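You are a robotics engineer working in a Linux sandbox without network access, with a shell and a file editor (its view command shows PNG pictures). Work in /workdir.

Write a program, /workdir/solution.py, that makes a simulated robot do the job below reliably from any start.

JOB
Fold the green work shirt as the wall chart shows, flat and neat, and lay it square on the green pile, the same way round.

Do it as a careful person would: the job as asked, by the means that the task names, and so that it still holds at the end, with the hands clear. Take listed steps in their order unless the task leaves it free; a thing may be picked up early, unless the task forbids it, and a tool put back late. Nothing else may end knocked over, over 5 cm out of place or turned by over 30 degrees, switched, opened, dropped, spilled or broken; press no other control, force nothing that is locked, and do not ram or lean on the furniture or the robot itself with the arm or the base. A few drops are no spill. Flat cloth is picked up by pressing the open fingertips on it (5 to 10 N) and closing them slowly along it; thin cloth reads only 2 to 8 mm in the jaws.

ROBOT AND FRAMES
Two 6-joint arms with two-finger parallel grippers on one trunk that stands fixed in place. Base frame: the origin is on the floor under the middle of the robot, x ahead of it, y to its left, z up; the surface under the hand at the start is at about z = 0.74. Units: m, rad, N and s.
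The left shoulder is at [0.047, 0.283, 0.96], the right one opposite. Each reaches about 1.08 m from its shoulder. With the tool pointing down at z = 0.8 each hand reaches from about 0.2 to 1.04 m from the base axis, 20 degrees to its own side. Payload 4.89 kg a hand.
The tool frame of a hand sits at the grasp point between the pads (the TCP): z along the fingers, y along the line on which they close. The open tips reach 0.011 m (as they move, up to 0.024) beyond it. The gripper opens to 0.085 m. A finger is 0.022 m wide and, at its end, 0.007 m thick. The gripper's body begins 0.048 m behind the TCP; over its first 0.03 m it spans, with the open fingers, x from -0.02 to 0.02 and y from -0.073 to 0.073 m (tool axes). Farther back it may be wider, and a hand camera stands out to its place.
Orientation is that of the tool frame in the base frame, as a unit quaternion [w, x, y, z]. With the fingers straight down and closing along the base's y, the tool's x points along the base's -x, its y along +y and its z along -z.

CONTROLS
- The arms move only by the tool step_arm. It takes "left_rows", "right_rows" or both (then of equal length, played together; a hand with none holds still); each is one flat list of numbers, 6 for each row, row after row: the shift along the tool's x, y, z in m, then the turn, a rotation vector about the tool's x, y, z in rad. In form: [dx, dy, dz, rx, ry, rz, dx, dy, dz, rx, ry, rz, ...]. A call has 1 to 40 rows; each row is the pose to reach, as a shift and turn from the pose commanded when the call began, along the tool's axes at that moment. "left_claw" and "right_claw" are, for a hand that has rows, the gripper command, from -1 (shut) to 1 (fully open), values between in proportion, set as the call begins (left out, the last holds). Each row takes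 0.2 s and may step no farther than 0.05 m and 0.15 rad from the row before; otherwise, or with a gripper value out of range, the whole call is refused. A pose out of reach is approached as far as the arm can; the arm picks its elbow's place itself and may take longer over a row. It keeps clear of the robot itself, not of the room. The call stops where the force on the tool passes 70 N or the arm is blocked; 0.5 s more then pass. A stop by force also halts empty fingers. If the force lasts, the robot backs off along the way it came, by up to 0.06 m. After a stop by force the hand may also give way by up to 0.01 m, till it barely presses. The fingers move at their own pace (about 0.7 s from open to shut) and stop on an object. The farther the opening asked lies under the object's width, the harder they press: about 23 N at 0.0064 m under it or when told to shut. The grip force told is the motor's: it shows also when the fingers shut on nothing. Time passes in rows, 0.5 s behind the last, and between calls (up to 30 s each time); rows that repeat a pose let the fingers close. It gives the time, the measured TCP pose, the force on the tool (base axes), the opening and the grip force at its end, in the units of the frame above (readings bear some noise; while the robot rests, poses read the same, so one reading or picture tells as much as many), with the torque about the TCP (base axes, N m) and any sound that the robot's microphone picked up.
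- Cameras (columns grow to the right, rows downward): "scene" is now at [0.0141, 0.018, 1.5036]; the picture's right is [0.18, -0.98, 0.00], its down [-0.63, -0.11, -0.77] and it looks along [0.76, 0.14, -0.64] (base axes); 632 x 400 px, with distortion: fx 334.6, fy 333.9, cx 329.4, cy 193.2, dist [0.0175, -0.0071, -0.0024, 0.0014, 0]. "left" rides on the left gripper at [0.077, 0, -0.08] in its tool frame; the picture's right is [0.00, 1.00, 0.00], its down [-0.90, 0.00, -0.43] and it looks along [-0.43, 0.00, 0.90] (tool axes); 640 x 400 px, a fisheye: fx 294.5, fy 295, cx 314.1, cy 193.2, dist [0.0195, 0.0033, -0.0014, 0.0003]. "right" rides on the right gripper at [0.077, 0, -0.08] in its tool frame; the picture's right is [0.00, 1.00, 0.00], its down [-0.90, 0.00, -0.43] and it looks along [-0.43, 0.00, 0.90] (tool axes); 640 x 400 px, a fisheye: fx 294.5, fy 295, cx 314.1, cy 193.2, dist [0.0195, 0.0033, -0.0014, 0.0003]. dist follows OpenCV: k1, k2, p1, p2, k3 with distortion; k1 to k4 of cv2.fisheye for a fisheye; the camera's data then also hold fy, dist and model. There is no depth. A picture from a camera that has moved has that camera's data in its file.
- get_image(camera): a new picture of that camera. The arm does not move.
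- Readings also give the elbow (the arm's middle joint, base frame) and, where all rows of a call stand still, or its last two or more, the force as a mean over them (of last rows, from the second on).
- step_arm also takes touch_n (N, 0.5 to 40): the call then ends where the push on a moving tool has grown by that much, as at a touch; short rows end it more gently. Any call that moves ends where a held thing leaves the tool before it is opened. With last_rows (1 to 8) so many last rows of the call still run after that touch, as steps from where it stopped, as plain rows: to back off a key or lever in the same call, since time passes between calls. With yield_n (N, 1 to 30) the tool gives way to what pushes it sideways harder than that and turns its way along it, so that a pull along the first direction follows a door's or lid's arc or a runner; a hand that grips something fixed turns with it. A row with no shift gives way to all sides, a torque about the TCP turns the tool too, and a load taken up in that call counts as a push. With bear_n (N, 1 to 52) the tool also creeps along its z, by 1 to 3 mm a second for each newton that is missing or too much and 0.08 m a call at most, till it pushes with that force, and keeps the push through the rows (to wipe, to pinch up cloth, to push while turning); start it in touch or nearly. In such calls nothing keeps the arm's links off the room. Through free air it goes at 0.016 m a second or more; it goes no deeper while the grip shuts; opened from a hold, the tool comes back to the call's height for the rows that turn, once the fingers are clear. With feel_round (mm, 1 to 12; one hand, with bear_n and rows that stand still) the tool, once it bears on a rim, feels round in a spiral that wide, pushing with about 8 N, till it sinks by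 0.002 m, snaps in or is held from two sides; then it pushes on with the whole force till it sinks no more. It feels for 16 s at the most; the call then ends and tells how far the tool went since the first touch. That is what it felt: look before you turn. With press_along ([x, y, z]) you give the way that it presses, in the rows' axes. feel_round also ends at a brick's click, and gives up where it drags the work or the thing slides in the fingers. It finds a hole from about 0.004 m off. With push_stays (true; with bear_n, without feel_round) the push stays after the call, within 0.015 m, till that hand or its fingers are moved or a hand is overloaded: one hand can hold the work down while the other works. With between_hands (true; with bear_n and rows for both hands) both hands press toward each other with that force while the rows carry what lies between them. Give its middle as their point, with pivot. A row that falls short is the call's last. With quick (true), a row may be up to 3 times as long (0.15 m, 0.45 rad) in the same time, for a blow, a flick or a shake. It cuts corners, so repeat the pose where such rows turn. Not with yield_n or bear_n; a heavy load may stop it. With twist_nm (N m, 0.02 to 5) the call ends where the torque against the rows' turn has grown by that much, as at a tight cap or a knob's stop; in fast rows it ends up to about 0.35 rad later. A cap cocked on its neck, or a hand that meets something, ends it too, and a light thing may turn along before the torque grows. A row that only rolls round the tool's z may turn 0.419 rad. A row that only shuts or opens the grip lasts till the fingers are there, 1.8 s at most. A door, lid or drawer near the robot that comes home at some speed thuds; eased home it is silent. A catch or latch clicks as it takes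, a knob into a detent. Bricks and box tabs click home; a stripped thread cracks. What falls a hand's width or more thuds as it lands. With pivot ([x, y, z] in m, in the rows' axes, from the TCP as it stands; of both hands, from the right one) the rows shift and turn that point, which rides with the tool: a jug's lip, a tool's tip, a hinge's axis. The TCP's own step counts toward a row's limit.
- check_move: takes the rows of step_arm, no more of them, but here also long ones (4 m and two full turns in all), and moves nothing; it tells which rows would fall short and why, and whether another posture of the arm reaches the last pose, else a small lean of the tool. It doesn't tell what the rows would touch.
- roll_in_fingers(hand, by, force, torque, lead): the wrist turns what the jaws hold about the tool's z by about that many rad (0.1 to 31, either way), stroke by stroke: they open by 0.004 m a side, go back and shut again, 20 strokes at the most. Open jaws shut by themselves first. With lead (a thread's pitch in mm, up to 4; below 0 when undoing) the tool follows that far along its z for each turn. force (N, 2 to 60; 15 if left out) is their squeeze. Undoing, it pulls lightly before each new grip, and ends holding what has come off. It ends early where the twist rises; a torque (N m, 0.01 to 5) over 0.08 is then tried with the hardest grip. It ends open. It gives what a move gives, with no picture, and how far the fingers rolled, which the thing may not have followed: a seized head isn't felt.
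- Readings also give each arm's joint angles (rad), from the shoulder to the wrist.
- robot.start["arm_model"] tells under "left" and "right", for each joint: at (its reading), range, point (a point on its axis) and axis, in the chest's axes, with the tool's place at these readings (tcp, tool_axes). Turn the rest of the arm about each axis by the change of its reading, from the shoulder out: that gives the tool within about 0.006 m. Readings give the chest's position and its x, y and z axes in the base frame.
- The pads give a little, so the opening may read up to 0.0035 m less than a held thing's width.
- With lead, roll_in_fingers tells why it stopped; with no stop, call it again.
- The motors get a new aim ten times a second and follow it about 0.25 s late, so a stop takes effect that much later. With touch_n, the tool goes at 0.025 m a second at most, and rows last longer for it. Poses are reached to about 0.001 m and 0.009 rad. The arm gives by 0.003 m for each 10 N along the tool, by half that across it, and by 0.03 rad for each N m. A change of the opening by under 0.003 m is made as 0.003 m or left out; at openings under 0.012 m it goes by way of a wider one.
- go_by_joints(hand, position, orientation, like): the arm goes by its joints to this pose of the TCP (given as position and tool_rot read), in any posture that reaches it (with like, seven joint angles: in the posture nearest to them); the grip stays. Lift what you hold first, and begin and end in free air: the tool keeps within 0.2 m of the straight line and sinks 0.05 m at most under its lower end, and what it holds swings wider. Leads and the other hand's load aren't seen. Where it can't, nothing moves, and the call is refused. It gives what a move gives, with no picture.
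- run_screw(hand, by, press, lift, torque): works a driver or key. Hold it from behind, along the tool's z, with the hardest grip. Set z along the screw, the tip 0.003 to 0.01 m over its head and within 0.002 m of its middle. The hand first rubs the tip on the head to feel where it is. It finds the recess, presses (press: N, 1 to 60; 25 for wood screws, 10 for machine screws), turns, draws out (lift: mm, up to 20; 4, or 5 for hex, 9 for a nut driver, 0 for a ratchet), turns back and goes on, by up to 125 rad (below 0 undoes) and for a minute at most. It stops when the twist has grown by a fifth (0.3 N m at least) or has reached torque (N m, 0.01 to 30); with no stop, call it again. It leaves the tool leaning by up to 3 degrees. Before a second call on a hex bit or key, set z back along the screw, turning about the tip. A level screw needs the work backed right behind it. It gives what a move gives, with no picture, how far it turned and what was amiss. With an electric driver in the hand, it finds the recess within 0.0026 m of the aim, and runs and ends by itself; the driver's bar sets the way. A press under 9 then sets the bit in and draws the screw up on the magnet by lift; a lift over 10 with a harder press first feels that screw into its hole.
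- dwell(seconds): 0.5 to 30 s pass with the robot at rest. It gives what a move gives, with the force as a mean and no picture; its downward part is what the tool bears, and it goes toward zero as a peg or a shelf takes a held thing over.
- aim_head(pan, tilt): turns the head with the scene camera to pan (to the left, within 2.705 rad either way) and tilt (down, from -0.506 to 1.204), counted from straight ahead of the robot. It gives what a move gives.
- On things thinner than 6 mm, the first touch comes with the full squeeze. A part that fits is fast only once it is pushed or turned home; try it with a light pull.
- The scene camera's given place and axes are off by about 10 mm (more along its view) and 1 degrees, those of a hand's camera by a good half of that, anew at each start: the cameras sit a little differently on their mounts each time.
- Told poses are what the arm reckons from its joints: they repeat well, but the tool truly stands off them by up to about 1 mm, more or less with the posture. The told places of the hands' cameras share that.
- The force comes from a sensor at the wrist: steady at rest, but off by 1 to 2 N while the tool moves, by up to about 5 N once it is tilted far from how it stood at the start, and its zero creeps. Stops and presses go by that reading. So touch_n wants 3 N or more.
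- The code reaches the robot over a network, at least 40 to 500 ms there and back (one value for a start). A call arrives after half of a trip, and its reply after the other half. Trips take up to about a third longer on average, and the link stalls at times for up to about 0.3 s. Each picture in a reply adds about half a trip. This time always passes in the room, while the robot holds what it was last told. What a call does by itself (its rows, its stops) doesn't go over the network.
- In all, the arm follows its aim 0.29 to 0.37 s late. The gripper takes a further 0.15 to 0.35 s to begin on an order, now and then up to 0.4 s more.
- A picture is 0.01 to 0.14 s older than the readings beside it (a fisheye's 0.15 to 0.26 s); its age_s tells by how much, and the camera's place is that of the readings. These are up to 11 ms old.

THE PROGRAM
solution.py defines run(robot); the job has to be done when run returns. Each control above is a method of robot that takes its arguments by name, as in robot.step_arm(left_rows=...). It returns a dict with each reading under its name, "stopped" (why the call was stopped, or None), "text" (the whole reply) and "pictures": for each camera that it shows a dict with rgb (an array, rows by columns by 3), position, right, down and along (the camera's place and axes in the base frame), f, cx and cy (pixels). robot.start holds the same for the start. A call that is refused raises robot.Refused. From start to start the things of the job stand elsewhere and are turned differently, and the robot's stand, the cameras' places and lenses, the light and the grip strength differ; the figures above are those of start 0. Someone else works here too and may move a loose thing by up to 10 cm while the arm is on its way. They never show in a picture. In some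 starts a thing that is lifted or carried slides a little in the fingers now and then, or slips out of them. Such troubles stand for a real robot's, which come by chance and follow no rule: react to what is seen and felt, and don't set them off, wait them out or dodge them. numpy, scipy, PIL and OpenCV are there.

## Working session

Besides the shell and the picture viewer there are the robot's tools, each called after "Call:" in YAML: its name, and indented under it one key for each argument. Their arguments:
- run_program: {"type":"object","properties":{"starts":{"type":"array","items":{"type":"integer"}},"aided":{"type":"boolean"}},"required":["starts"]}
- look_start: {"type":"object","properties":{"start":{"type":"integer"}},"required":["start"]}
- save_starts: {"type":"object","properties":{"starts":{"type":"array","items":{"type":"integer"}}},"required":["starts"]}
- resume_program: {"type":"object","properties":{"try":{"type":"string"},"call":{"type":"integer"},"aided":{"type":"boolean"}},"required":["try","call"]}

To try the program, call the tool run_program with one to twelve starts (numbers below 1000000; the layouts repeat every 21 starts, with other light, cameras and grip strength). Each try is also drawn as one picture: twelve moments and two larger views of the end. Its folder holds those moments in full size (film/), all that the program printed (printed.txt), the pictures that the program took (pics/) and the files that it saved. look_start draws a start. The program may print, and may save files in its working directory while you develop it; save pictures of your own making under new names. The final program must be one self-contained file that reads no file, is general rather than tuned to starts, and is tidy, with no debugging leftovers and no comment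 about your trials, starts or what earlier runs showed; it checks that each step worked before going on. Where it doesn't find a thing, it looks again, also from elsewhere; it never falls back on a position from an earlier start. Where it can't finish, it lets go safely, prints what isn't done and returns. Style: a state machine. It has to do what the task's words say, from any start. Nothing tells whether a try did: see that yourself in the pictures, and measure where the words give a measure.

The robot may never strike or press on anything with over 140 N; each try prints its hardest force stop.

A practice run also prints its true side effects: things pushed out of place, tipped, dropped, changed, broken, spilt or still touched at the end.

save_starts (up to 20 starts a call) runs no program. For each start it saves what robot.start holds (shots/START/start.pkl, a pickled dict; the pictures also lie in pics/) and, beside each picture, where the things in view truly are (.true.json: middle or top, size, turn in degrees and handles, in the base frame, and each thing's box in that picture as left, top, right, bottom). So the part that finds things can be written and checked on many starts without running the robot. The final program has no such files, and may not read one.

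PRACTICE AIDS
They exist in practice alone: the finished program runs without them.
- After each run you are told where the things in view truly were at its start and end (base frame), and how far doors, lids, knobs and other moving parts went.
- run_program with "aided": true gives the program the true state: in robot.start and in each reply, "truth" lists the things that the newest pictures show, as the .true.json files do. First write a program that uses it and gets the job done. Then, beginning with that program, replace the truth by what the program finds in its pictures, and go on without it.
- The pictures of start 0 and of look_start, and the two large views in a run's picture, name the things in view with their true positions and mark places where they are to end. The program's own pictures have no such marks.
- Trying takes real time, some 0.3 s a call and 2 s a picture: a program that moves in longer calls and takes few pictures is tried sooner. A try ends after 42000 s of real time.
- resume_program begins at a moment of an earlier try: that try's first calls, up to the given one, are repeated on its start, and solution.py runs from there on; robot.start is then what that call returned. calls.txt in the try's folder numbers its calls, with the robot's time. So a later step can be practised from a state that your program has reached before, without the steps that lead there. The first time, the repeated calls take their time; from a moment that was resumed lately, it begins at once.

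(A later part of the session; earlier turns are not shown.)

```bash
cd /workdir && cat sim/go.py sim/world.py; cat dev/lg.py dev/pm.py; cat dev/rv.py
```

```text
"""go.py starts [key=value ...]: run the sources in my simulator. begin=/until= state names, every= film period, view="""
import sys,time,subprocess,traceback,io,contextlib,copy
from world import *
STATES='survey take_heap take_tail toss lay_half_folded take_second_corner hang_by_hem swap_hands take_shoulder lay_face_down fold_second_side fold_hem_up turn_over square_up check put_down'.split()
TAB=(-.222,.016)
class Until(BaseException): pass
def freeze(o,G):
    if type(o).__name__ in G and isinstance(G[type(o).__name__],type) and type(o).__module__=='builtins' or type(o).__name__ in('Box','Print','Room','Arms','Eyes','View','Job','Hold','Aim'):
        return ('__obj__',type(o).__name__,{k:freeze(v,G) for k,v in o.__dict__.items() if k not in('robot','room','shape') and not callable(v)})
    if type(o) is dict: return {k:freeze(v,G) for k,v in o.items()}
    return o
def thaw(o,G):
    if isinstance(o,tuple) and len(o)==3 and isinstance(o[0],str) and o[0]=='__obj__':
        x=G[o[1]].__new__(G[o[1]]); x.__dict__.update({k:thaw(v,G) for k,v in o[2].items()}); return x
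    if type(o) is dict: return {k:thaw(v,G) for k,v in o.items()}
    return o
def folds(s):
    c=s.c; x=c.x[:,:2]; uv=c.uv; out=[]
    a,b=c.at(0,.36),c.at(0,.62); up=unit(x[b]-x[a]); ac=left_of(up)
    for y in(.03,.2,.36,.5,.6):
        k=np.where(abs(uv[:,1]-y)<.012)[0]; r=x[k]@ac; out.append('%.0f..%.0f(%.0f)'%(uv[k[r.argmin()],0]*1000,uv[k[r.argmax()],0]*1000,np.ptp(r)*1000))
    t=x@up; return ' '.join(out)+' len %.0f top %.0f'%(np.ptp(t)*1000,(c.x[:,2].max()-.74)*1000)
def trial(n,cheat=True,slips=(),seed=None,par={},over={},verbose=True,film=True,mut=.5,begin=None,until=None,every=0,view='top',zoom=1.6,tag='',skip=0,lax=True,debug=False):
    G={}; exec(compile(''.join(open('/workdir/src/'+f).read() for f in('s1_geom.py','s2_vision.py','s3_motion.py','s4_states.py')),'/workdir/built.py','exec'),G); G.update(over)
    if debug:
        os.chdir('/tmp'); G={}; exec(compile(open('/workdir/solution.py').read(),'/workdir/solution.py','exec'),G); lax=False
    if lax:
        def expect(c,m):
            if not c:
                print('       UNLIKE',m)
                if not any(k in m for k in('width','one side in')): raise G['Unlike'](m)
        G['expect']=expect
    out='/tmp/sim%d%s'%(n,tag); os.makedirs(out,exist_ok=True); s=Sim(n,out=out,seed=seed,par=par,mut=mut); J=G['Job']; job=J(s); log=[]
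    if begin:
        sd,jd,rd=pickle.load(open(f'{out}/{begin}.pkl','rb')); s.__dict__.update(sd); s.film=[]; s.warn=[]; job.__dict__.update(thaw(jd,G).__dict__); job.room=job.arms.room=thaw(rd,G); job.arms.robot=job.eyes.robot=s
        s.par.update(par); s.mut=mut; s.boxes()
    s.slips=list(slips); t00=s.t
    def centre(): x=s.c.x[:,:3]; return (x.max(0)+x.min(0))/2
    if every:
        tick=s.tick; nxt=[s.t+skip]
        def tk():
            tick()
            if s.t>=nxt[0] and s.quiet<5:
                nxt[0]=s.t+every
                for v in view.split(','): s.snap(log[-1],v,at=centre(),zoom=zoom)
        s.tick=tk
    def wrapstate(name):
        f=getattr(J,name)
        def g(self,*a):
            if name not in log and name!=begin and name!='survey' and not debug:
                pickle.dump(({k:v for k,v in s.__dict__.items() if not callable(v) and k not in('film','ray','wood','start')},freeze(job,G),freeze(job.room,G)),open(f'{out}/{name}.pkl','wb'))
            if verbose: print('%6.1f %s'%(s.t,name),folds(s) if name in('fold_second_side','fold_hem_up','turn_over') else s.score() if name=='square_up' else '')
            if name==until and log: raise Until
            log.append(name)
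            try: return f(self,*a)
            finally:
                if film and not every and name not in('survey','take_heap'): s.snap(name)
        g.__name__=name; setattr(J,name,g)
    for name in STATES:
        if hasattr(J,name): wrapstate(name)
    if begin: J.survey=getattr(J,begin)
    st=G['Arms'].stretch; fresh=[1] if begin and begin not in('take_heap','lay_half_folded') else []
    def stretch(self,most):
        if cheat and log[-1]=='lay_half_folded' and not fresh:
            fresh.append(1); s.cheating=False; c=s.c; a,b=vec(*TAB),vec(0,.50); c.w[:]=1; c.v[:]=0
            pl,pr=[s.pose[h][0]+s.pose[h][1][:,2]*.018 for h in HANDS]; e=unit(b-a); t=(c.uv-a)@e/norm(b-a); r=(c.uv-a)@left_of(e)
            E=pr-pl; N=unit(np.cross([0,0,1],E)); c.x[:,:3]=pl+t[:,None]*E+np.outer(r*.6,N)+np.outer(-.8*abs(r)-.10*np.sin(np.pi*np.clip(t,0,1)),[0,0,1]); c.p[:]=c.x
            for h,uv in((LEFT,a),(RIGHT,b)):
                k=np.where(np.linalg.norm(c.uv-uv,axis=1)<.018)[0]; p,R=s.pose[h]; c.w[k]=0; q=(c.x[k,:3]-p)@R
                s.grip[h]=dict(k=k,fixed=q); s.minw[h]=s.wid[h]=.004
            t0=s.t
            for d,T in((400,.3),(60,.6),(15,1.),(3,.5)): c.damp=d; s.quiet=-200; s.idle(T)
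            s.quiet=0; s.t=t0
        if cheat and log[-1]=='hang_by_hem' and all(s.grip.values()):
            c=s.c; us={h:c.uv[s.grip[h]['k']].mean(0) for h in HANDS}
            if all(abs(u[0])>.19 and u[1]<.05 for u in us.values()):
                a,b=[vec(np.sign(us[h][0])*.232,.006) for h in HANDS]; c.w[:]=1; c.v[:]=0
                pl,pr=[s.pose[h][0]+s.pose[h][1][:,2]*.015 for h in HANDS]; t=(c.uv[:,0]-a[0])/(b[0]-a[0]); E=pr-pl; N=unit(np.cross([0,0,1],E)); sg=s.rg.choice([-1,1])
                c.x[:,:3]=pl+t[:,None]*E+np.outer(-(c.uv[:,1]-.006),[0,0,1])+np.outer(sg*.08*np.sin(np.pi*np.clip(t,-.2,1.2)),N); c.p[:]=c.x
                for h,uv in((LEFT,a),(RIGHT,b)):
                    k=np.array([c.at(*uv)]); p,R=s.pose[h]; c.w[k]=0; s.grip[h]=dict(k=k,fixed=vec(0,0,.015)[None])
                t0=s.t
                for d,T in((400,.3),(60,.6),(15,1.),(3,.5)): c.damp=d; s.quiet=-200; s.idle(T)
                s.quiet=0; s.t=t0
        r=st(self,most)
        if verbose: print('       stretch %.3f'%r,{h:s.c.uv[s.grip[h]['k']].mean(0).round(3) for h in HANDS if s.grip[h]})
        if film and not every and log[-1]!='lay_half_folded': s.snap('stretch','front')
        return r
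    G['Arms'].stretch=stretch
    if cheat and not fresh:
        close=s.close; done=set(); s.cheating=True
        def cl(h):
            if log[-1]=='take_heap' and h not in done and not fresh:
                done.add(h); c=s.c; p,R=s.pose[h]; k=np.argsort(np.linalg.norm(c.x[:,:3]-p,axis=1))[:3] if h==RIGHT else np.array([c.at(*TAB)])
                s.grip[h]=dict(k=k,fixed=(c.x[k,:3]-p)@R*.3+[0,0,.012]); c.w[k]=0; s.minw[h]=.004
            else: close(h)
        s.close=cl
    t=time.time()
    try:
        if debug: G['Job']=lambda r:(job.__init__(r),job)[1]; G['run'](s)
        else: job.run()
    except Until: pass
    except Exception: traceback.print_exc()
    r=job.room
    if verbose and not begin: print('room',np.round([r.front-s.xf,r.back-s.xf-.8,r.wall-s.yw,r.left-s.yp,r.tall-s.yp],3),'pile',r.pile and (r.pile.middle-s.pile[0]).round(3),r.pile and round(r.pile.angle-s.pile[1],3))
    s.idle(1); print(n,log[-1],s.score() if not until else folds(s),'wall %.0f'%(time.time()-t),s.warn,flush=True); s.snap('end',at=centre(),zoom=2 if not until else zoom); s.snap('end','iso',at=centre(),zoom=2 if not until else zoom)
    pickle.dump(s.film,open(out+'/film.pkl','wb'))
    sheet(s.film[-20:],'/workdir/pics/s%d.png'%n,4 if len(s.film)<=16 else 5); return s,job,G
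if __name__=='__main__':
    subprocess.run('/workdir/build.sh')
    def val(x):
        try: return eval(x,{})
        except Exception: return x
    kw={a.split('=')[0]:val(a.split('=',1)[1]) for a in sys.argv[2:]}
    for n in eval('['+sys.argv[1]+']'): trial(n,**kw)
import sys,json,pickle,os,numpy as np,cv2
from cloth import *
exec(open('/workdir/src/s1_geom.py').read())
exec(open('/workdir/dev/vis0.py').read())
def rays(c,W,H):
    u,v=np.meshgrid(np.arange(W),np.arange(H)); x,y=(u-c['cx'])/c['f'],(v-c['cy'])/c['fy']; k=c['dist']
    if c['model']=='fisheye':
        r=np.hypot(x,y)+1e-9; t=r.copy()
        for _ in range(4): t=r/(1+t*t*(k[0]+t*t*(k[1]+t*t*(k[2]+t*t*k[3]))))
        return np.dstack([x/r*np.sin(t),y/r*np.sin(t),np.cos(t)]).astype('f4')
    p=cv2.undistortPoints(np.dstack([x,y]).reshape(-1,1,2),np.eye(3),np.array(k)).reshape(H,W,2); d=np.dstack([p,x*0+1])
    return (d/np.linalg.norm(d,axis=2,keepdims=True)).astype('f4')
def tube(a,b,r,n=8):
    a,b=np.array(a,float),np.array(b,float); d=unit(b-a); e=unit(np.cross(d,[.31,.17,.9])); g=np.cross(d,e); L=norm(b-a); m=max(2,int(L/.06)+1)
    prof=[(-r,0),(-.7*r,.7*r)]+[(L*k/(m-1),r) for k in range(m)]+[(L+.7*r,.7*r),(L+r,0)]; an=np.arange(n)*2*np.pi/n
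    P=np.vstack([a+d*t+q*(np.outer(np.cos(an),e)+np.outer(np.sin(an),g)) for t,q in prof])
    return P,np.array([t for i in range(len(prof)-1) for j in range(n) for t in([i*n+j,i*n+(j+1)%n,i*n+n+j],[i*n+(j+1)%n,i*n+n+(j+1)%n,i*n+n+j])])
def slab(c,R,hs,st=.03):
    P=[];T=[];o=0
    for ax in range(3):
        i,j=(ax+1)%3,(ax+2)%3; a,b=[np.linspace(-hs[k],hs[k],int(2*hs[k]/st)+2) for k in(i,j)]
        for sg in(-1,1):
            q=np.zeros((len(a),len(b),3)); q[...,ax]=sg*hs[ax]; q[...,i]=a[:,None]; q[...,j]=b; k=np.arange(len(a)*len(b)).reshape(len(a),-1)+o
            T+=[np.stack([k[:-1,:-1],k[1:,:-1],k[1:,1:]],-1).reshape(-1,3),np.stack([k[:-1,:-1],k[1:,1:],k[:-1,1:]],-1).reshape(-1,3)]; P.append(q.reshape(-1,3)); o+=k.size
    return np.vstack(P)@R.T+c,np.vstack(T)
COL=np.array([[0,0,0],[72,104,78],[72,104,78],[35,33,33],[200,200,200],[90,130,205],[200,60,55],[230,230,225],[60,60,70],[42,62,45]],'f4')
def shade(P,T):
    N=np.zeros_like(P); fn=np.cross(P[T[:,1]]-P[T[:,0]],P[T[:,2]]-P[T[:,0]])
    for k in range(3): np.add.at(N,T[:,k],fn)
    return .5+.55*abs(N@unit([-.35,.45,.8]))/(np.linalg.norm(N,axis=1)+1e-12)
HEAP={}
def heap(par,seed):
    fn='/tmp/heapq_%s_%d.npy'%('_'.join('%s%g'%k for k in sorted(par.items())),seed)
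    if not os.path.exists(fn):
        rg=np.random.RandomState(seed); c=Cloth(**par); c.x[:,2]=.745; c.set_boxes([([0,0,.64],[2,2,.1],0,.5)]); k=c.at(rg.uniform(.01,.05)*(1 if seed<100 else -1),rg.uniform(.50,.54)); c.w[k]=0
        for v,T in(((0,0,.5),1.3),((0,0,0),1),((0,0,-.2),2.2),((.11,rg.uniform(-.02,.02),-.1),1.7)):
            c.v[k,:3]=v
            for _ in range(round(T/.02)): c.frame()
        c.w[k]=1
        for _ in range(60): c.frame()
        x=c.x.copy(); x[:,:2]-=(x[:,:2].max(0)+x[:,:2].min(0))/2; np.save(fn,x)
    return np.load(fn)
class Sim:
    class Refused(Exception): pass
    def __init__(s,n,out=None,seed=None,par={},bias=1.,mut=.5):
        seed=n if seed is None else seed; s.rg=rg=np.random.RandomState(seed); s.out=out; s.t=0; s.warn=[]; s.film=[]; s.ncall=0; s.slips=[]; s.taut=-1; s.cheating=False
        st=pickle.load(open(f'/workdir/shots/{n%21}/start.pkl','rb')); T={}
        for cam in('scene','left','right'): T.update({t['name']:t for t in json.load(open(f'/workdir/shots/{n%21}/pics/000_{cam}.true.json'))['things'] if t['name'] not in T or t['centre'][2]>T[t['name']]['centre'][2]})
        T.setdefault('folded green shirt',{1:dict(centre=[.705,-.725],yaw=-92),6:dict(centre=[.657,-.5],yaw=-100)}.get(n%21))
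        cl=T['red clamp']['centre']; s.xf,s.yp=cl[0]-.26,cl[1]-.021; s.yw=s.yp-1.054; p=T['folded green shirt']; s.pile=(vec(*p['centre'][:2]),np.radians(p['yaw']+90)); s.mut=mut
        s.parts=[(vec(s.xf+a,s.yp+b,.75),r,k) for a,b,r,k in((.26,.021,.018,6),(.14,.021,.016,7),(.08,.091,.024,7),(.195,.091,.022,8),(.32,.091,.018,7))]; s.rub=np.zeros(5)
        s.par={'Lb':.014,'mu':.35,'th':.004,'h':.02375,**par}; s.c=c=Cloth(**s.par); sh=T['green work shirt']; a=angle_of(vec(*sh['neck'][:2])-sh['centre'][:2])
        c.x[:,:3]=heap(s.par,seed%7+(100 if seed>=1000 else 0))[:,:3]@turn([0,0,a]).T+[*sh['centre'][:2],0]; s.boxes(); s.quiet=99
        s.cams={k:{q:v for q,v in st['pictures'][k].items() if q!='rgb'} for k in st['pictures']}; s.ray={}
        s.err={k:(rg.randn(3)*.0035*bias*(1.7 if k=='scene' else 1),turn(rg.randn(3)*.006*bias*(1.7 if k=='scene' else 1))) for k in s.cams}
        s.head=st['head pan, tilt']; s.cmd={h:(vec(*st[h+'_position']),tool_frame(0.)) for h in HANDS}; s.f1=dict(s.cmd); s.pose=dict(s.cmd)
        s.wid={h:.085 for h in HANDS}; s.goal=dict(s.wid); s.gt={h:0 for h in HANDS}; s.grip={h:None for h in HANDS}; s.minw={h:0 for h in HANDS}; s.lost=False
        s.wood=cv2.GaussianBlur(rg.randn(1500,1500).astype('f4'),(0,0),5,sigmaY=1.5)*.35+1; s.pilemesh=None
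        s.start=s.reply(pictures={k:s.picture(k) for k in s.cams})
    def boxes(s):
        s.c.set_boxes([([s.xf+.5,0,.70],[.5,2,.04],0,s.mut),([*s.pile[0],.73],[.172,.14,.049],s.pile[1],.6),([s.xf+1,0,1],[.2,2,1],0,.3),([.5,s.yw-.2,1],[1,.2,1],0,.3),([-.13,0,.4],[.3,.6,.4],0,.3)]+[(p-[0,0,.02],[r,r,.03],0,.4) for p,r,k in s.parts])
    def say(s,m):
        if not any(w.split(' @')[0]==m.split(' @')[0] for w in s.warn[-6:]): s.warn.append('%s @%.1f'%(m,s.t))
    def ground(s,p):
        d=(p[:2]-s.pile[0])@turn([0,0,s.pile[1]])[:2,:2]
        return .779 if abs(d[0])<.175 and abs(d[1])<.143 else .74 if p[0]>s.xf else 0
    def press(s,h,pose=None):
        p,R=pose or s.pose[h]; F=0
        for sg in(-1,1):
            t=p+R@[0,sg*(s.wid[h]/2+.003),.024-.013*(s.wid[h]/.085)**2]; g=s.ground(t)
            if t[2]<g+.04 and not s.grip[h]:
                k=(np.hypot(*(s.c.x[:,:2]-t[:2]).T)<.015)&(s.c.x[:,2]<g+.16); lay=[]
                for u in s.c.uv[k]:
                    if all(norm(u-v)>.032 for v in lay): lay.append(u)
                g+=min(len(lay)*.0028,.02)
            F=max(F,(g-t[2])/.0003)
        return F
    def close(s,h):
        p,R=s.pose[h]; c=s.c; a=s.wid[h]/2+.003; tip=p+R@[0,0,.024-.013*(s.wid[h]/.085)**2]; F=s.press(h)
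        if F>1:
            ey=unit(R[:,1]*[1,1,0]); ex=np.cross(ey,[0,0,-1]); Q=np.c_[ex,ey,[0,0,1]]; tip[2]=s.ground(tip); l=(c.x[:,:3]-tip)@Q
            k=np.where((abs(l[:,0])<.0145)&(abs(l[:,1])<a*.7)&(l[:,2]<.13)&(l[:,2]>-.004)&(c.w>0))[0]
            if not len(k): k=np.where((np.hypot(l[:,0],l[:,1])<.021)&(l[:,2]<.13)&(l[:,2]>-.004)&(c.w>0))[0]
            if len(k):
                l=l[k]; l[:,2]=np.minimum(l[:,2],.012+.3*(l[:,2]-.012)); s.grip[h]=dict(k=k,l=l,a=a,Q=R.T@Q,o=R.T@(tip-p),x0=(c.x[k,:3]-p)@R); c.w[k]=0
                s.minw[h]=min(.0015+.0005*len(k),.02)
    def tick(s):
        c=s.c; busy=False; s.t+=.02
        for h in HANDS:
            for src,dst in((s.cmd,s.f1),(s.f1,s.pose)):
                (p,R),(p0,R0)=src[h],dst[h]
                if norm(p-p0)>2e-5 or abs(R-R0).max()>1e-4: dst[h]=(p0+(p-p0)*.24,R0@turn(turn_between(R0,R)*.24)); busy|=bool(s.grip[h])
            if s.t>s.gt[h]:
                w=s.wid[h]; g=max(s.goal[h],s.minw[h])
                if s.goal[h]<.01 and w>.012 and not s.grip[h] and s.gt[h]>=0: s.close(h); s.gt[h]=-1; g=s.minw[h]
                s.wid[h]=w+np.clip(g-w,-.0016,.0024); busy|=w!=s.wid[h] and bool(s.grip[h])
                if s.grip[h] and s.goal[h]>.012 and s.wid[h]>s.minw[h]+.006: s.drop(h)
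            G=s.grip[h]
            if G and s.slips and s.t>s.slips[0] and s.pose[h][0][2]>.85: s.slips.pop(0); s.drop(h); s.lost=True; s.say('SLIP'); G=None
< truncated lines 215-241 >
...RADII-.004
            if d>.815: s.say(f'{h} REACH')
            if abs(sw)>.97: s.say(f'{h} wrist singular')
            if abs(roll)>3.05: s.say(f'{h} ROLL limit')
            if (b[:-1,2]-r[:-1]<[s.ground(q) for q in b[:-1]]).any(): s.say(f'{h} HITS table/pile')
            if (b[:,0]+r>s.xf+.8).any() or (b[:,1]-r<s.yw).any(): s.say(f'{h} HITS wall')
            if ((b[:,1]+r>s.yp+.18)&(b[:,0]+r>s.xf+.42)&(b[:,0]-r<s.xf+.62)&(b[:,2]-r<.96)).any(): s.say(f'{h} HITS sign')
            if ((b[:,0]-r<.17)&(b[:,2]-r<.8)).any(): s.say(f'{h} HITS platform')
            for p,q,k in s.parts:
                if (np.linalg.norm(b-p,axis=1)<r+q).any() or norm(s.cmd[h][0]-p-[0,0,.015])<q+.02: s.say(f'{h} HITS part')
        if (np.linalg.norm(B[LEFT][:,None]-B[RIGHT],axis=2)-r-r[:,None]).min()<0: s.say('ARMS COLLIDE')
    def step_arm(s,quick=False,bear_n=None,touch_n=None,press_along=None,**k):
        rows={h:np.reshape(k[h+'_rows'],(-1,6)) for h in HANDS if h+'_rows' in k}; m=3 if quick else 1; n=len(next(iter(rows.values()))); assert 1<=n<=40 and not(quick and bear_n)
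        for r in rows.values():
            q=np.vstack([np.zeros(6),r]); assert len(r)==n and np.linalg.norm(np.diff(q[:,:3],axis=0),axis=1).max()<=.05*m+1e-9,'shift'
            assert all(norm(turn_between(turn(a[3:]),turn(b[3:])))<=.15*m+1e-9 for a,b in zip(q,q[1:])),'turn'
        s.idle(.2); s.lost=False; s.ncall+=1; o=dict(s.cmd); stop=None
        if bear_n:
            for _ in range(150):
                go=[h for h in rows if abs(s.press(h,s.cmd[h])-bear_n)>1]
                if not go: break
                for h in go:
                    p,R=s.cmd[h]; s.cmd[h]=(p+R@(vec(0,0,1) if press_along is None else vec(*press_along))*(.0004 if s.press(h,s.cmd[h])<bear_n else -.0004),R)
                s.tick()
            s.idle(.2); o=dict(s.cmd)
        for h in rows:
            if h+'_claw' in k:
                g=(k[h+'_claw']+1)*.0425
                if g!=s.goal[h]: s.goal[h]=g; s.gt[h]=s.t+.3
        for i in range(n):
            a=dict(s.cmd); b={h:(o[h][0]+o[h][1]@r[i,:3],o[h][1]@turn(r[i,3:])) for h,r in rows.items()}; rv={h:turn_between(a[h][1],b[h][1]) for h in rows}
            N=max(10,int(max(norm(b[h][0]-a[h][0]) for h in rows)/.0005)) if touch_n else 10
            for j in range(1,N+1):
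                for h in rows: s.cmd[h]=(a[h][0]+(b[h][0]-a[h][0])*j/N,a[h][1]@turn(rv[h]*j/N))
                s.tick()
                if touch_n and (max(s.press(h,s.cmd[h]) for h in rows)>touch_n or s.pull()>touch_n-1.5): stop='touch'; break
            if i==0 and not any(r[0].any() and abs(r[0]).max()>1e-6 for r in rows.values()) and any(h+'_claw' in k for h in rows):
                while any(abs(s.wid[h]-max(s.goal[h],s.minw[h]))>1e-6 for h in rows): s.tick()
            s.check()
            for h in rows:
                if s.press(h)>30: s.say(f'{h} presses hard')
            if s.lost: stop='the held thing left the tool'
            if stop: break
        s.idle(.7); return s.reply(stopped=stop)
    def check_move(s,**k): return s.reply()
    def dwell(s,seconds): s.idle(seconds+.4); return s.reply()
    def aim_head(s,pan,tilt): s.head=[pan,tilt]; s.idle(1.2); return s.reply()
    def get_image(s,camera): s.idle(.24); p=s.picture(camera); s.idle(.26); return s.reply(pictures={camera:p})
    def reply(s,**k):
        r={'stopped':None,'time':s.t,'head pan, tilt':s.head,'pictures':{},'text':'',**k}
        for h in HANDS:
            p,R=s.pose[h]; q=Rotation.from_matrix(R).as_quat(); F=s.press(h)
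            r.update({h+'_position':list((p+[0,0,min(F,30)*.0003]).round(4)),h+'_tool_rot':list(q[[3,0,1,2]].round(3)),h+'_gripper_width':round(s.wid[h],4),h+'_finger_force':20.*(s.goal[h]<.01),h+'_wrist_force':list(vec(0,0,F-(.8 if s.grip[h] else 0))+s.pull()*unit(s.pose[OTHER[h]][0]-p))})
        return r
    def meshes(s,arms=True):
        c=s.c; M=[(c.x[:,:3].astype(float),c.T,1,c.uv)]
        if s.pilemesh is None:
            k=((abs(c.uv[:,0])<.152)&(c.uv[:,1]>.297))[c.T].all(1); uv=np.clip(c.uv,[-.14,.315],[.14,1]); R=turn([0,0,s.pile[1]])
            s.pilemesh=[(np.c_[uv[:,1]-.495,-uv[:,0],uv[:,0]*0+.779]@R.T+[*s.pile[0],0],c.T[k],2,uv),(*slab(vec(*s.pile[0],.758)-R[:,0]*.022,R,[.156,.139,.018]),9,None),(*slab(vec(*s.pile[0],.75)-R[:,0]*.02,R,[.16,.143,.009]),9,None),(*slab(vec(s.xf+.205,s.yp+.4,.741),np.eye(3),[.17,.245,.001]),5,None),(*slab(vec(s.xf+.47,s.yp+.39,.845),turn([0,.35,0]),[.002,.2,.11]),7,None),(*slab(vec(-.03,0,.79),np.eye(3),[.2,.6,.01],.08),8,None)]+[(*slab(p,np.eye(3),[r*.8,r,.01]),k,None) for p,r,k in s.parts]
        M+=s.pilemesh
        for h in HANDS if arms else():
            b=s.shape(h)[0]; p,R=s.pose[h]; w=s.wid[h]/2; e=.024-.013*(w/.0425)**2
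            M+=[(*tube(b[i],b[j],r),k,None) for i,j,r,k in((0,2,.055,4),(2,3,.06,5),(3,7,.04,4),(7,9,.04,5),(9,10,.04,8),(10,12,.036,8))]+[(*slab(p-R[:,2]*.085,R,[.018,.04,.035],.02),3,None)]
            for g in(-1,1): M+=[(*slab(p+R@[0,g*(w+.0035),e-.022],R,[.011,.0035,.022],.012),3,None),(*tube(p+R@[0,g*(w+.018),e-.048],p+R@[0,g*.04,-.085],.012),3,None)]
        return M
    def render(s,c,W,H,arms=True,debug=False):
        key=(c['f'],W)
        if key not in s.ray: s.ray[key]=rays(c,W,H)
        D=s.ray[key]@np.array([c['right'],c['down'],c['along']],'f4'); o=c['position'].astype('f4'); zb=np.full((H,W),9,'f4'); im=np.zeros((H,W,3),'f4')+[74,70,57]
        for ax,val,col in((0,s.xf+.8,[165,155,142]),(1,s.yw,[150,142,130]),(2,.74,None)):
            t=(val-o[ax])/(D[...,ax]+1e-9); X,Y=o[0]+t*D[...,0],o[1]+t*D[...,1]; k=(t>0)&(t<zb)
            if col is None: k&=(X>s.xf)&(Y<s.yp+.85); col=(cv2.remap(s.wood,(Y*500+750).astype('f4'),(X*500).astype('f4'),1)[k][:,None]*np.array([170,139,106],'f4'))
            zb[k]=t[k]; im[k]=col
        out=np.zeros((H,W,4),'f4'); Ps=[];As=[];Ts=[];n=0
        for P,T,k,uv in s.meshes(arms): Ps.append(P); Ts.append(T+n); n+=len(P); As.append(np.c_[P[:,:2]*0 if uv is None else uv,shade(P,T),np.full(len(P),k)])
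        P=np.vstack(Ps); d=P-c['position']; r=np.linalg.norm(d,axis=1)
        if c['model']=='fisheye':
            x,y,z=d@c['right'],d@c['down'],d@c['along']; q=np.hypot(x,y)+1e-9; t=np.arctan2(q,z); k=c['dist']; g=t*(1+t*t*(k[0]+t*t*(k[1]+t*t*k[2])))/q; u,v=x*g*c['f']+c['cx'],y*g*c['fy']+c['cy']; r[t>1.5]=-1
        else: u,v=project(c,P); r[(u==-1)&(v==-1)]=-1
        T=np.ascontiguousarray(np.vstack(Ts),'i4'); raster(f4(np.c_[u,v,r]),f4(np.vstack(As)),T,T.size,zb,out,W,H)
        m=out[...,3]!=0; a=out[m]; k=np.round(abs(a[:,3])).astype(int); col=COL[k]; x,y=a[:,0],a[:,1]-.479; r=np.hypot(x,y); front=a[:,3]<0
        col[((k==1)&front|(k==2))&(r<.052+.009*np.sin(12*np.arctan2(y,x)))&((r>.022)|(r<.009))]=[205,195,168]
        if debug: col[(k==1)&~front]=[70,120,150]; col[k==2]=[120,120,60]; col[(k==1)&((a[:,1]<.012)|(abs(abs(x)-.143)<.002))]*=1.6
        im[m]=col*a[:,2:3]
        if debug: e=cv2.dilate(zb,np.ones((3,3)))-zb; im[(e>.0028)&m&(e>.006*zb)]*=.55
        else:
            if c['model']=='fisheye': im[s.ray[key][...,2]<np.cos(1.13)]=0
            im=cv2.GaussianBlur(im,(0,0),.7)+s.rg.standard_normal((H,W,1))*2
        return np.clip(im,0,255).astype('u1')
    def picture(s,k):
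        c=dict(s.cams[k])
        if k=='scene':
            a,t=s.head; R=turn([0,0,a]); c['position']=R@[.02,0,0]+[0,0,1.503]; A=np.array([[0,-1,0],[-np.sin(t),0,-np.cos(t)],[np.cos(t),0,-np.sin(t)]])@R.T
        else: p,R=s.pose[k]; c['position']=p+R@[.077,0,-.08]; A=np.array([[0,1,0],[-.9027,0,-.4302],[-.4302,0,.9027]])@R.T
        c['right'],c['down'],c['along']=A; t=dict(c); e,E=s.err[k]; t['position']=c['position']+e@A; t['right'],t['down'],t['along']=E@A
        c['rgb']=s.render(t,632 if k=='scene' else 640,400)
        if s.out and s.t>0 and os.environ.get('PICS'): cv2.imwrite('%s/%03d_%s.png'%(s.out,s.ncall,k),c['rgb'][...,::-1])
        return c
    def snap(s,tag='',view='top',at=None,zoom=1.):
        g=vec(s.xf+.33,s.yp-.47,.74) if at is None else vec(*at)
        if view=='top': A=np.array([[0,-1,0],[-1,0,0],[0,0,-1.]]); d=2.5
        else: a,t={'front':(0,.25),'side':(-1.5,.12),'iso':(-.6,.55)}[view]; A=np.array([[0,-1,0],[-np.sin(t),0,-np.cos(t)],[np.cos(t),0,-np.sin(t)]])@turn([0,0,a]).T; d=2.5; g=g+[0,0,.3*(at is None)]
        im=s.render(dict(position=g-A[2]*d,right=A[0],down=A[1],along=A[2],f=1000.*zoom,fy=1000.*zoom,cx=230,cy=180,dist=np.zeros(5),model='radial'),460,360,False,True)
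        for h in HANDS:
            p,R=s.pose[h]; q=[(x-g+A[2]*d)@A.T for x in(p+R[:,2]*.02,p-R[:,2]*.06,p-R[:,2]*.06+R[:,0]*.04)]; q=np.int32([x[:2]/x[2]*1000*zoom+[230,180] for x in q]); cv2.polylines(im,[q],False,(255,0,0) if h==LEFT else (255,0,255),2)
        cv2.putText(im,'%s %.0fs'%(tag,s.t),(4,16),0,.5,(255,255,0),1); s.film.append(im)
    def score(s):
        x=s.c.x; R=turn([0,0,s.pile[1]])[:2,:2]; uv=s.c.uv; a,b,n=s.c.at(0,.35),s.c.at(0,.6),s.c.at(0,.652); yaw=angle_of(x[b]-x[a]); q=(x[:,:2]-s.pile[0])@R
        ed=np.array([-.18-q[:,0].min(),q[:,0].max()-.18,-.143-q[:,1].min(),q[:,1].max()-.143])*1000; (_,wh,an)=cv2.minAreaRect(x[:,:2].copy()); hull=cv2.contourArea(cv2.convexHull(x[:,:2].copy()))
        k=(abs(uv[:,0])<.1)&(uv[:,1]>.35); top=np.median(x[k,2]); up=x[k,2].mean()>x[(abs(uv[:,0])<.1)&(uv[:,1]<.27),2].mean()
        ok=up and abs(ed).max()<25 and abs(min(wh)-.286)<.025 and abs(max(wh)-.36)<.025 and abs(wrap(yaw-s.pile[1]))<.3 and x[:,2].max()-top<.019 and hull/wh[0]/wh[1]>.88
        return '%s up=%d size %.0fx%.0f fill %.2f edges(n,f,r,l) %s yaw %.1f collar %.0f bump %.0f t=%.0f rub %s'%('OK ' if ok else 'BAD',up,min(wh)*1000,max(wh)*1000,hull/wh[0]/wh[1],ed.round(),np.degrees(wrap(yaw-s.pile[1])),q[n,1]*1000,(x[:,2].max()-top)*1000,s.t,s.rub.max().round(3))
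def sheet(ims,fn,cols=4):
    ims=list(ims)
    while len(ims)%cols: ims.append(ims[0]*0)
    cv2.imwrite(fn,np.vstack([np.hstack(ims[i:i+cols]) for i in range(0,len(ims),cols)])[...,::-1])
if __name__=='__main__':
    import time
    t=time.time(); s=Sim(10); print(time.time()-t,np.ptp(s.c.x,axis=0)); t=time.time(); s.picture('left'); print(time.time()-t)
    for v in('top','front','side','iso'): s.snap(v,v)
    sheet([cv2.resize(s.start['pictures'][k]['rgb'][::g,::g],(460,360)) for k,g in(('scene',1),('left',-1),('right',-1))]+s.film,'/workdir/pics/a.png')
"""lg.py run [from] [to]: condensed log"""
import sys,re,ast
f=open(f'/workdir/runs/{sys.argv[1]}/log.txt').read().split('\n'); lo,hi=(int(a) for a in (sys.argv[2:]+['0','999'][len(sys.argv)-2:])); n=0; out=''
for l in f:
    m=re.match(r'#(\d+) (\S+) (\S+) rows=(\d+) (\{.*\}) t=(\S+) wall=(\d+) stopped=(.*)',l)
    if m: n=int(m[1])
    if not lo<=n<=hi: continue
    if m:
        k=ast.literal_eval(m[5])
        if m[3]=='get_image': out+=f" [{n}{k['camera'][0]}]"
        else: out+=f"\n#{n} {m[6]}s r{m[4]} "+' '.join(a for a in k if a in('bear_n','touch_n'))+('' if m[8]=='None' else ' STOP '+m[8][:50])
    elif l.startswith('     T'):
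        t=ast.literal_eval(l[7:])
        if 'own_corners' in t and 'T' in __import__('os').environ.get('T',''): out+='\n      T top %.3f open %.2f own %s neck %s'%(t['top_z'],t['lies_open'],str(t['own_corners']).replace(' ','').replace('0.','.'),str(t['neck']).replace(' ',''))
    elif l.startswith('     left') or l.startswith('     right'): out+=' |'+l.strip().replace('left','L').replace('right','R').replace(', ',',').replace('0.','.')
    elif l.strip(): out+='\n'+l.strip()[:200]
print(out)
"""pm.py cols width run:n,n,n run:n ... -> pics/a.png ; n = my call number. Hand pictures are turned upright."""
import sys,re,glob,cv2,numpy as np
def files(run):
    ns=[int(m[1]) for l in open(f'/workdir/runs/{run}/log.txt') for m in [re.match(r'#(\d+) \S+ get_image',l)] if m]
    fs=sorted(f for f in glob.glob(f'/workdir/runs/{run}/pics/*.png') if '/000_' not in f)
    return dict(zip(ns,fs))
def sheet(ims,cols,fn='/workdir/pics/a.png'):
    while len(ims)%cols: ims.append(ims[0]*0)
    cv2.imwrite(fn,np.vstack([np.hstack(ims[i:i+cols]) for i in range(0,len(ims),cols)]))
if __name__=='__main__':
    cols,w=int(sys.argv[1]),int(sys.argv[2]); ims=[]
    for a in sys.argv[3:]:
        run,ns=a.split(':'); F=files(run)
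        for n in ns.split(','):
            im=cv2.imread(F[int(n)])
            if 'scene' not in F[int(n)]: im=im[::-1,::-1]
            im=cv2.resize(im,(w,w*400//632),interpolation=cv2.INTER_AREA if w<632 else cv2.INTER_CUBIC); cv2.putText(im,run.split('start')[1]+':'+n,(4,16),0,.55,(0,255,255),2); ims.append(im)
    sheet(ims,cols)
"""Helpers to look at a real run with the program's own vision."""
import sys,re,ast,glob,json; sys.path.insert(0,'/workdir/dev')
from util import load,save
from pm import files,sheet
exec(open('/workdir/built.py').read())
class Run:
    def __init__(s,run):
        s.run=run; s.F=files(run); d=f'/workdir/runs/{run}'; s.M={c:np.zeros(6) for c in('left','right','scene')}
        s.first={c:View(c,load(f'{d}/pics/000_{c}'),s.M[c]) for c in s.M}
        s.T={}; s.pinch={}; s.state={}; s.cam={}; n=0; s.piles=[]; s.pos={}
        for l in open(d+'/log.txt'):
            m=re.match(r'#(\d+) (\S+)',l)
            if m:
                n=int(m[1]); s.state[n]=m[2]
                if n-1 in s.T: s.T[n]=s.T[n-1]
            if l.startswith('     T'):
                t=ast.literal_eval(l[7:])
                if 'own_corners' in t: s.T[n]=t
                else: s.piles.append(t)
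            if l.startswith('     pinch'): s.pinch[n+1]=ast.literal_eval(l[11:])
        V=[s.first[h] for h in HANDS]+[s.view(k) for k in sorted(s.F)[:4]]
        calibrate(V,s.M); r=s.room=Room(); find_room(V,r); r.pile=find_pile(V,cells((r.front,r.wall),(r.back,.3))); r.right=float(r.pile.corners()[:,1].max()); find_clutter(V,r); s.V=V
    def view(s,n):
        c=s.F[n][:-4].split('_')[-1]; return View(c,load(s.F[n][:-4]),s.M[c],s.first[c].wood)
    def pics(s,state): return [n for n in sorted(s.F) if s.state[n]==state]
class Top:
    """Top view (x up, y left) of one picture around a place."""
    def __init__(s,v,mid,half,h=.004,px=400,gain=1.):
        s.mid,s.half,s.px=vec(*mid[:2]),half,px; s.k=px/(2*half); t=(px/2-np.arange(px))/s.k
        g=np.stack(np.meshgrid(s.mid[0]+t,s.mid[1]+t,indexing='ij'),-1).astype('f4'); u,w=v.pixels(np.dstack([g,np.full((px,px),TABLE+h,'f4')]))
        s.im=np.ascontiguousarray(np.clip(cv2.remap(v.picture['rgb'],u,w,cv2.INTER_CUBIC)*gain,0,255).astype('u1')[...,::-1])
    def p(s,q): return (int(round(s.px/2-(q[1]-s.mid[1])*s.k)),int(round(s.px/2-(q[0]-s.mid[0])*s.k)))
    def dot(s,q,c=(0,0,255),r=3): cv2.circle(s.im,s.p(q),r,c,-1)
    def line(s,a,b,c=(0,255,255)): cv2.line(s.im,s.p(a),s.p(b),c,1)
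    def grip(s,pos,yaw,op=.045):
        for g in(-1,1): m=vec(*pos[:2])+g*left_of(heading(yaw))*op/2; s.line(m-.011*heading(yaw),m+.011*heading(yaw))
    def text(s,t): cv2.putText(s.im,t,(4,16),0,.5,(0,255,255),1)
```

```bash
cd /workdir && python dev/lg.py 006_start17 | head -150
```

```text
variant {'SIDE_WAY': 'lean', 'TURN_WAY': 'corner', 'HEM_LEAN': 0.9}
#0 0.0s r0 
===== survey 0.0
#1 1.8s r5  |L [.4623,.2396,1.1825] F [-.1,-.1,-.3] w .0852 |R [.5205,-.2975,1.2024] F [-.4,-.3,-.4] w .0852 [2l] [3r]
#4 4.7s r9  |L [.6003,.2006,1.1433] F [.3,.1,.1] w .0852 |R [.6001,-.2567,1.143] F [-.8,-.2,-.3] w .0852 [5l] [6r]
#7 7.3s r0 
===== take_heap 4.7
#8 8.9s r4  |L [.569,.2144,1.1827] F [.4,.4,-.1] w .0452 |R [.5698,-.1227,1.1828] F [-.2,-.9,-.5] w .0452 [9l] [10r]
pinch {'left': ([0.438, 0.051, 0.746], -0.05), 'right': ([0.693, 0.043, 0.75], 3.08)}
#11 11.8s r8  |L [.4386,.0511,.7761] F [.0,.3,.4] w .0452 |R [.6925,.0436,.7803] F [-.3,-.1,1.3] w .0452
#12 14.9s r1 bear_n |L [.4384,.0509,.7709] F [-.3,1.1,5.5] w .0024 |R [.6928,.0433,.7762] F [-.2,-1.5,6.7] w .0088
===== lay_half_folded 14.9
#13 18.3s r13  |L [.4594,.2099,1.3007] F [-.2,-.3,-.3] w .002 |R [.4592,-.2495,1.2999] F [.0,.4,-1.4] w .0072
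#14 22.3s r5 touch_n |L [.459,.2895,1.3006] F [.5,-2.8,-.6] w .002 |R [.4591,-.3294,1.2994] F [-.3,2.2,-.5] w .0072
stretch 0.6149
#15 26.7s r18  |L [.8307,.25,.7854] F [-.1,-1.1,-.3] w .002 |R [.8298,-.3609,.785] F [-1.9,1.2,1.0] w .0072
===== take_second_corner 26.7
#16 30.9s r14  |R [.5317,-.0011,1.1832] F [-.8,-1.1,-.2] w .0452 [17r]
pinch {'right': ([0.51, -0.005, 0.743], -0.36)}
#18 33.0s r6  |R [.5106,-.0047,.7736] F [-.4,-.2,.7] w .0452
#19 38.8s r1 bear_n |R [.5112,-.0039,.7681] F [.1,.8,6.3] w .004
===== hang_by_hem 38.8
#20 42.8s r16  |L [.5415,.16,1.5194] F [2.3,-.7,-1.2] w .002 |R [.5393,-.2738,1.517] F [.2,.7,.7] w .0032 [21s]
#22 45.2s r5 touch_n STOP stopped in row 5 (left hand): the force on the too |L [.541,.19,1.5192] F [2.0,-2.1,-.6] w .002 |R [.5389,-.3049,1.516] F [.7,2.5,1.0] w .0032
stretch 0.4791 [23s]
#24 47.3s r6  |L [.8889,.1863,1.4494] F [2.3,-3.3,.8] w .002 |R [.887,-.302,1.4494] F [.8,3.8,3.8] w .0032 [25s]
#26 52.1s r19  |L [.3003,.1804,.9035] F [.5,-1.9,.1] w .002 |R [.3049,-.3006,.9033] F [.0,1.0,-1.0] w .0032 [27s]
===== take_shoulder 52.1
#28 56.4s r14  |R [.7194,-.0455,1.1838] F [-.3,-.1,.6] w .0448 [29r]
pinch {'right': ([0.847, 0.032, 0.743], 3.14)}
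#30 58.5s r6  |R [.8445,.0329,.7733] F [.5,-.1,.3] w .0448
#31 64.3s r1 bear_n |R [.846,.0331,.7673] F [-1.6,-.6,7.5] w .0048
===== lay_face_down 64.3
#32 68.1s r15  |L [.6249,.3255,1.4072] F [.6,-.3,-1.0] w .002 |R [.629,-.2362,1.3198] F [-.4,.5,-.5] w .0044 [33s]
#34 71.1s r5 touch_n |L [.6252,.375,1.4151] F [.7,-2.9,-1.2] w .002 |R [.6289,-.2858,1.3117] F [-.1,2.3,-.2] w .0044
stretch 0.6645
UNLIKE the hands do not hold hem corner and shoulder
===== put_down 71.1
#35 76.7s r21  |R [.5001,-.4811,1.1826] F [-.2,-.3,.0] w .0448
#36 79.4s r9  |L [.6736,-.0469,1.551] F [3.7,-1.4,-1.0] w .002
#37 83.4s r16  |L [.4105,-.0598,.8829] F [1.3,-.1,.2] w .002
===== take_heap 83.4
#38 87.2s r12  |L [.5501,.109,1.1827] F [.3,-.2,-.1] w .0448 |R [.5501,-.2282,1.1833] F [-.6,-.5,.1] w .0448 [39l] [40r]
===== toss 87.2
#41 89.1s r4  |R [.4997,-.4802,1.1828] F [-.7,-.1,.4] w .0448
pinch {'left': ([0.356, -0.034, 0.745], -0.1)}
#42 91.4s r8  |L [.3566,-.0346,.7751] F [.2,.1,.4] w .0448
#43 94.6s r1 bear_n |L [.3573,-.0347,.7668] F [.9,.3,7.5] w .0024
===== put_down 94.6
#44 97.4s r10  |R [.5,-.4805,1.1827] F [-.7,.0,.9] w .0448
#45 101.0s r14  |L [.6727,-.0468,1.5488] F [3.8,-1.7,-.6] w .0024
#46 105.0s r16  |L [.4106,-.0603,.8833] F [.7,-.2,.0] w .0024
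===== take_heap 105.0
#47 109.2s r14  |L [.5502,.1085,1.1828] F [.3,-.2,-.2] w .0452 |R [.5504,-.2283,1.1827] F [-.7,-.7,-.3] w .0448 [48l] [49r]
===== toss 109.2
#50 111.1s r4  |R [.4988,-.4797,1.1834] F [.2,-.2,.2] w .0448
pinch {'left': ([0.342, -0.083, 0.745], -0.11)}
#51 113.4s r8  |L [.3424,-.0837,.7752] F [.1,-.1,.2] w .0452
#52 116.0s r1 bear_n |L [.3429,-.0836,.7684] F [-1.0,-.6,6.9] w .0064
===== put_down 116.0
#53 118.8s r10  |R [.4994,-.4804,1.1833] F [.1,-.1,.6] w .0448
#54 122.4s r14  |L [.6726,-.0471,1.5484] F [3.9,-1.8,-1.2] w .006
#55 126.4s r16  |L [.4106,-.0592,.8829] F [.3,-.3,-.4] w .0056
===== take_heap 126.4
#56 130.6s r14  |L [.5503,.1092,1.183] F [-.2,-.6,-.6] w .0448 |R [.5505,-.2282,1.1831] F [-.7,-.4,.2] w .0448 [57l] [58r]
===== toss 130.6
#59 132.4s r4  |R [.4986,-.48,1.1829] F [-.1,.3,.5] w .0448
pinch {'left': ([0.349, -0.12, 0.745], 0.05)}
#60 134.8s r8  |L [.3488,-.1213,.7751] F [.0,-.1,.1] w .0448
#61 137.9s r1 bear_n |L [.3496,-.1214,.7672] F [.0,1.2,5.2] w .004
===== put_down 137.9
#62 140.7s r10  |R [.4989,-.4802,1.1834] F [-.7,-.7,.4] w .0448
#63 144.2s r14  |L [.6733,-.0465,1.5482] F [3.3,-1.9,-.9] w .004
#64 148.2s r16  |L [.4103,-.0604,.8834] F [.3,.0,-.2] w .0036
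===== take_heap 148.2
#65 152.4s r14  |L [.5496,.1082,1.1831] F [.1,-.4,-.8] w .0448 |R [.5509,-.2282,1.1827] F [-.4,-.7,.0] w .0448 [66l] [67r]
===== toss 152.4
#68 154.3s r4  |R [.4996,-.4802,1.1827] F [-.3,-.9,.0] w .0448
pinch {'left': ([0.364, -0.047, 0.745], 0.1)}
#69 156.7s r8  |L [.3646,-.047,.7754] F [.0,-.8,.2] w .0448
#70 162.4s r1 bear_n |L [.3652,-.047,.7668] F [.5,.9,6.8] w .0064
===== put_down 162.4
#71 165.2s r10  |R [.4997,-.4799,1.1828] F [-.4,-.4,.5] w .0448
#72 169.0s r15  |L [.6725,-.047,1.5485] F [3.5,-2.3,-1.2] w .004
#73 173.0s r16  |L [.411,-.0599,.8824] F [.1,-.3,-.4] w .004
===== take_heap 173.0
#74 177.2s r14  |L [.5508,.1082,1.1831] F [.0,-.4,-1.3] w .0452 |R [.5497,-.2289,1.1831] F [-.5,-.5,.0] w .0448 [75l] [76r]
===== toss 177.2
#77 179.1s r4  |R [.5002,-.4801,1.1829] F [-.4,-.7,.4] w .0448
pinch {'left': ([0.338, -0.037, 0.745], -0.31)}
#78 181.1s r6  |L [.338,-.0373,.7749] F [.2,-.5,-.2] w .0452
#79 184.0s r1 bear_n |L [.3385,-.037,.7658] F [1.5,.9,7.2] w .0044
===== put_down 184.0
room {'front': 0.195, 'back': 0.985, 'wall': -0.675, 'left': 0.385, 'right': -0.32, 'tall': 0.52} ([0.479, -0.484], 0.12000000000000077, np.float64(0.35141898989644105))
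```

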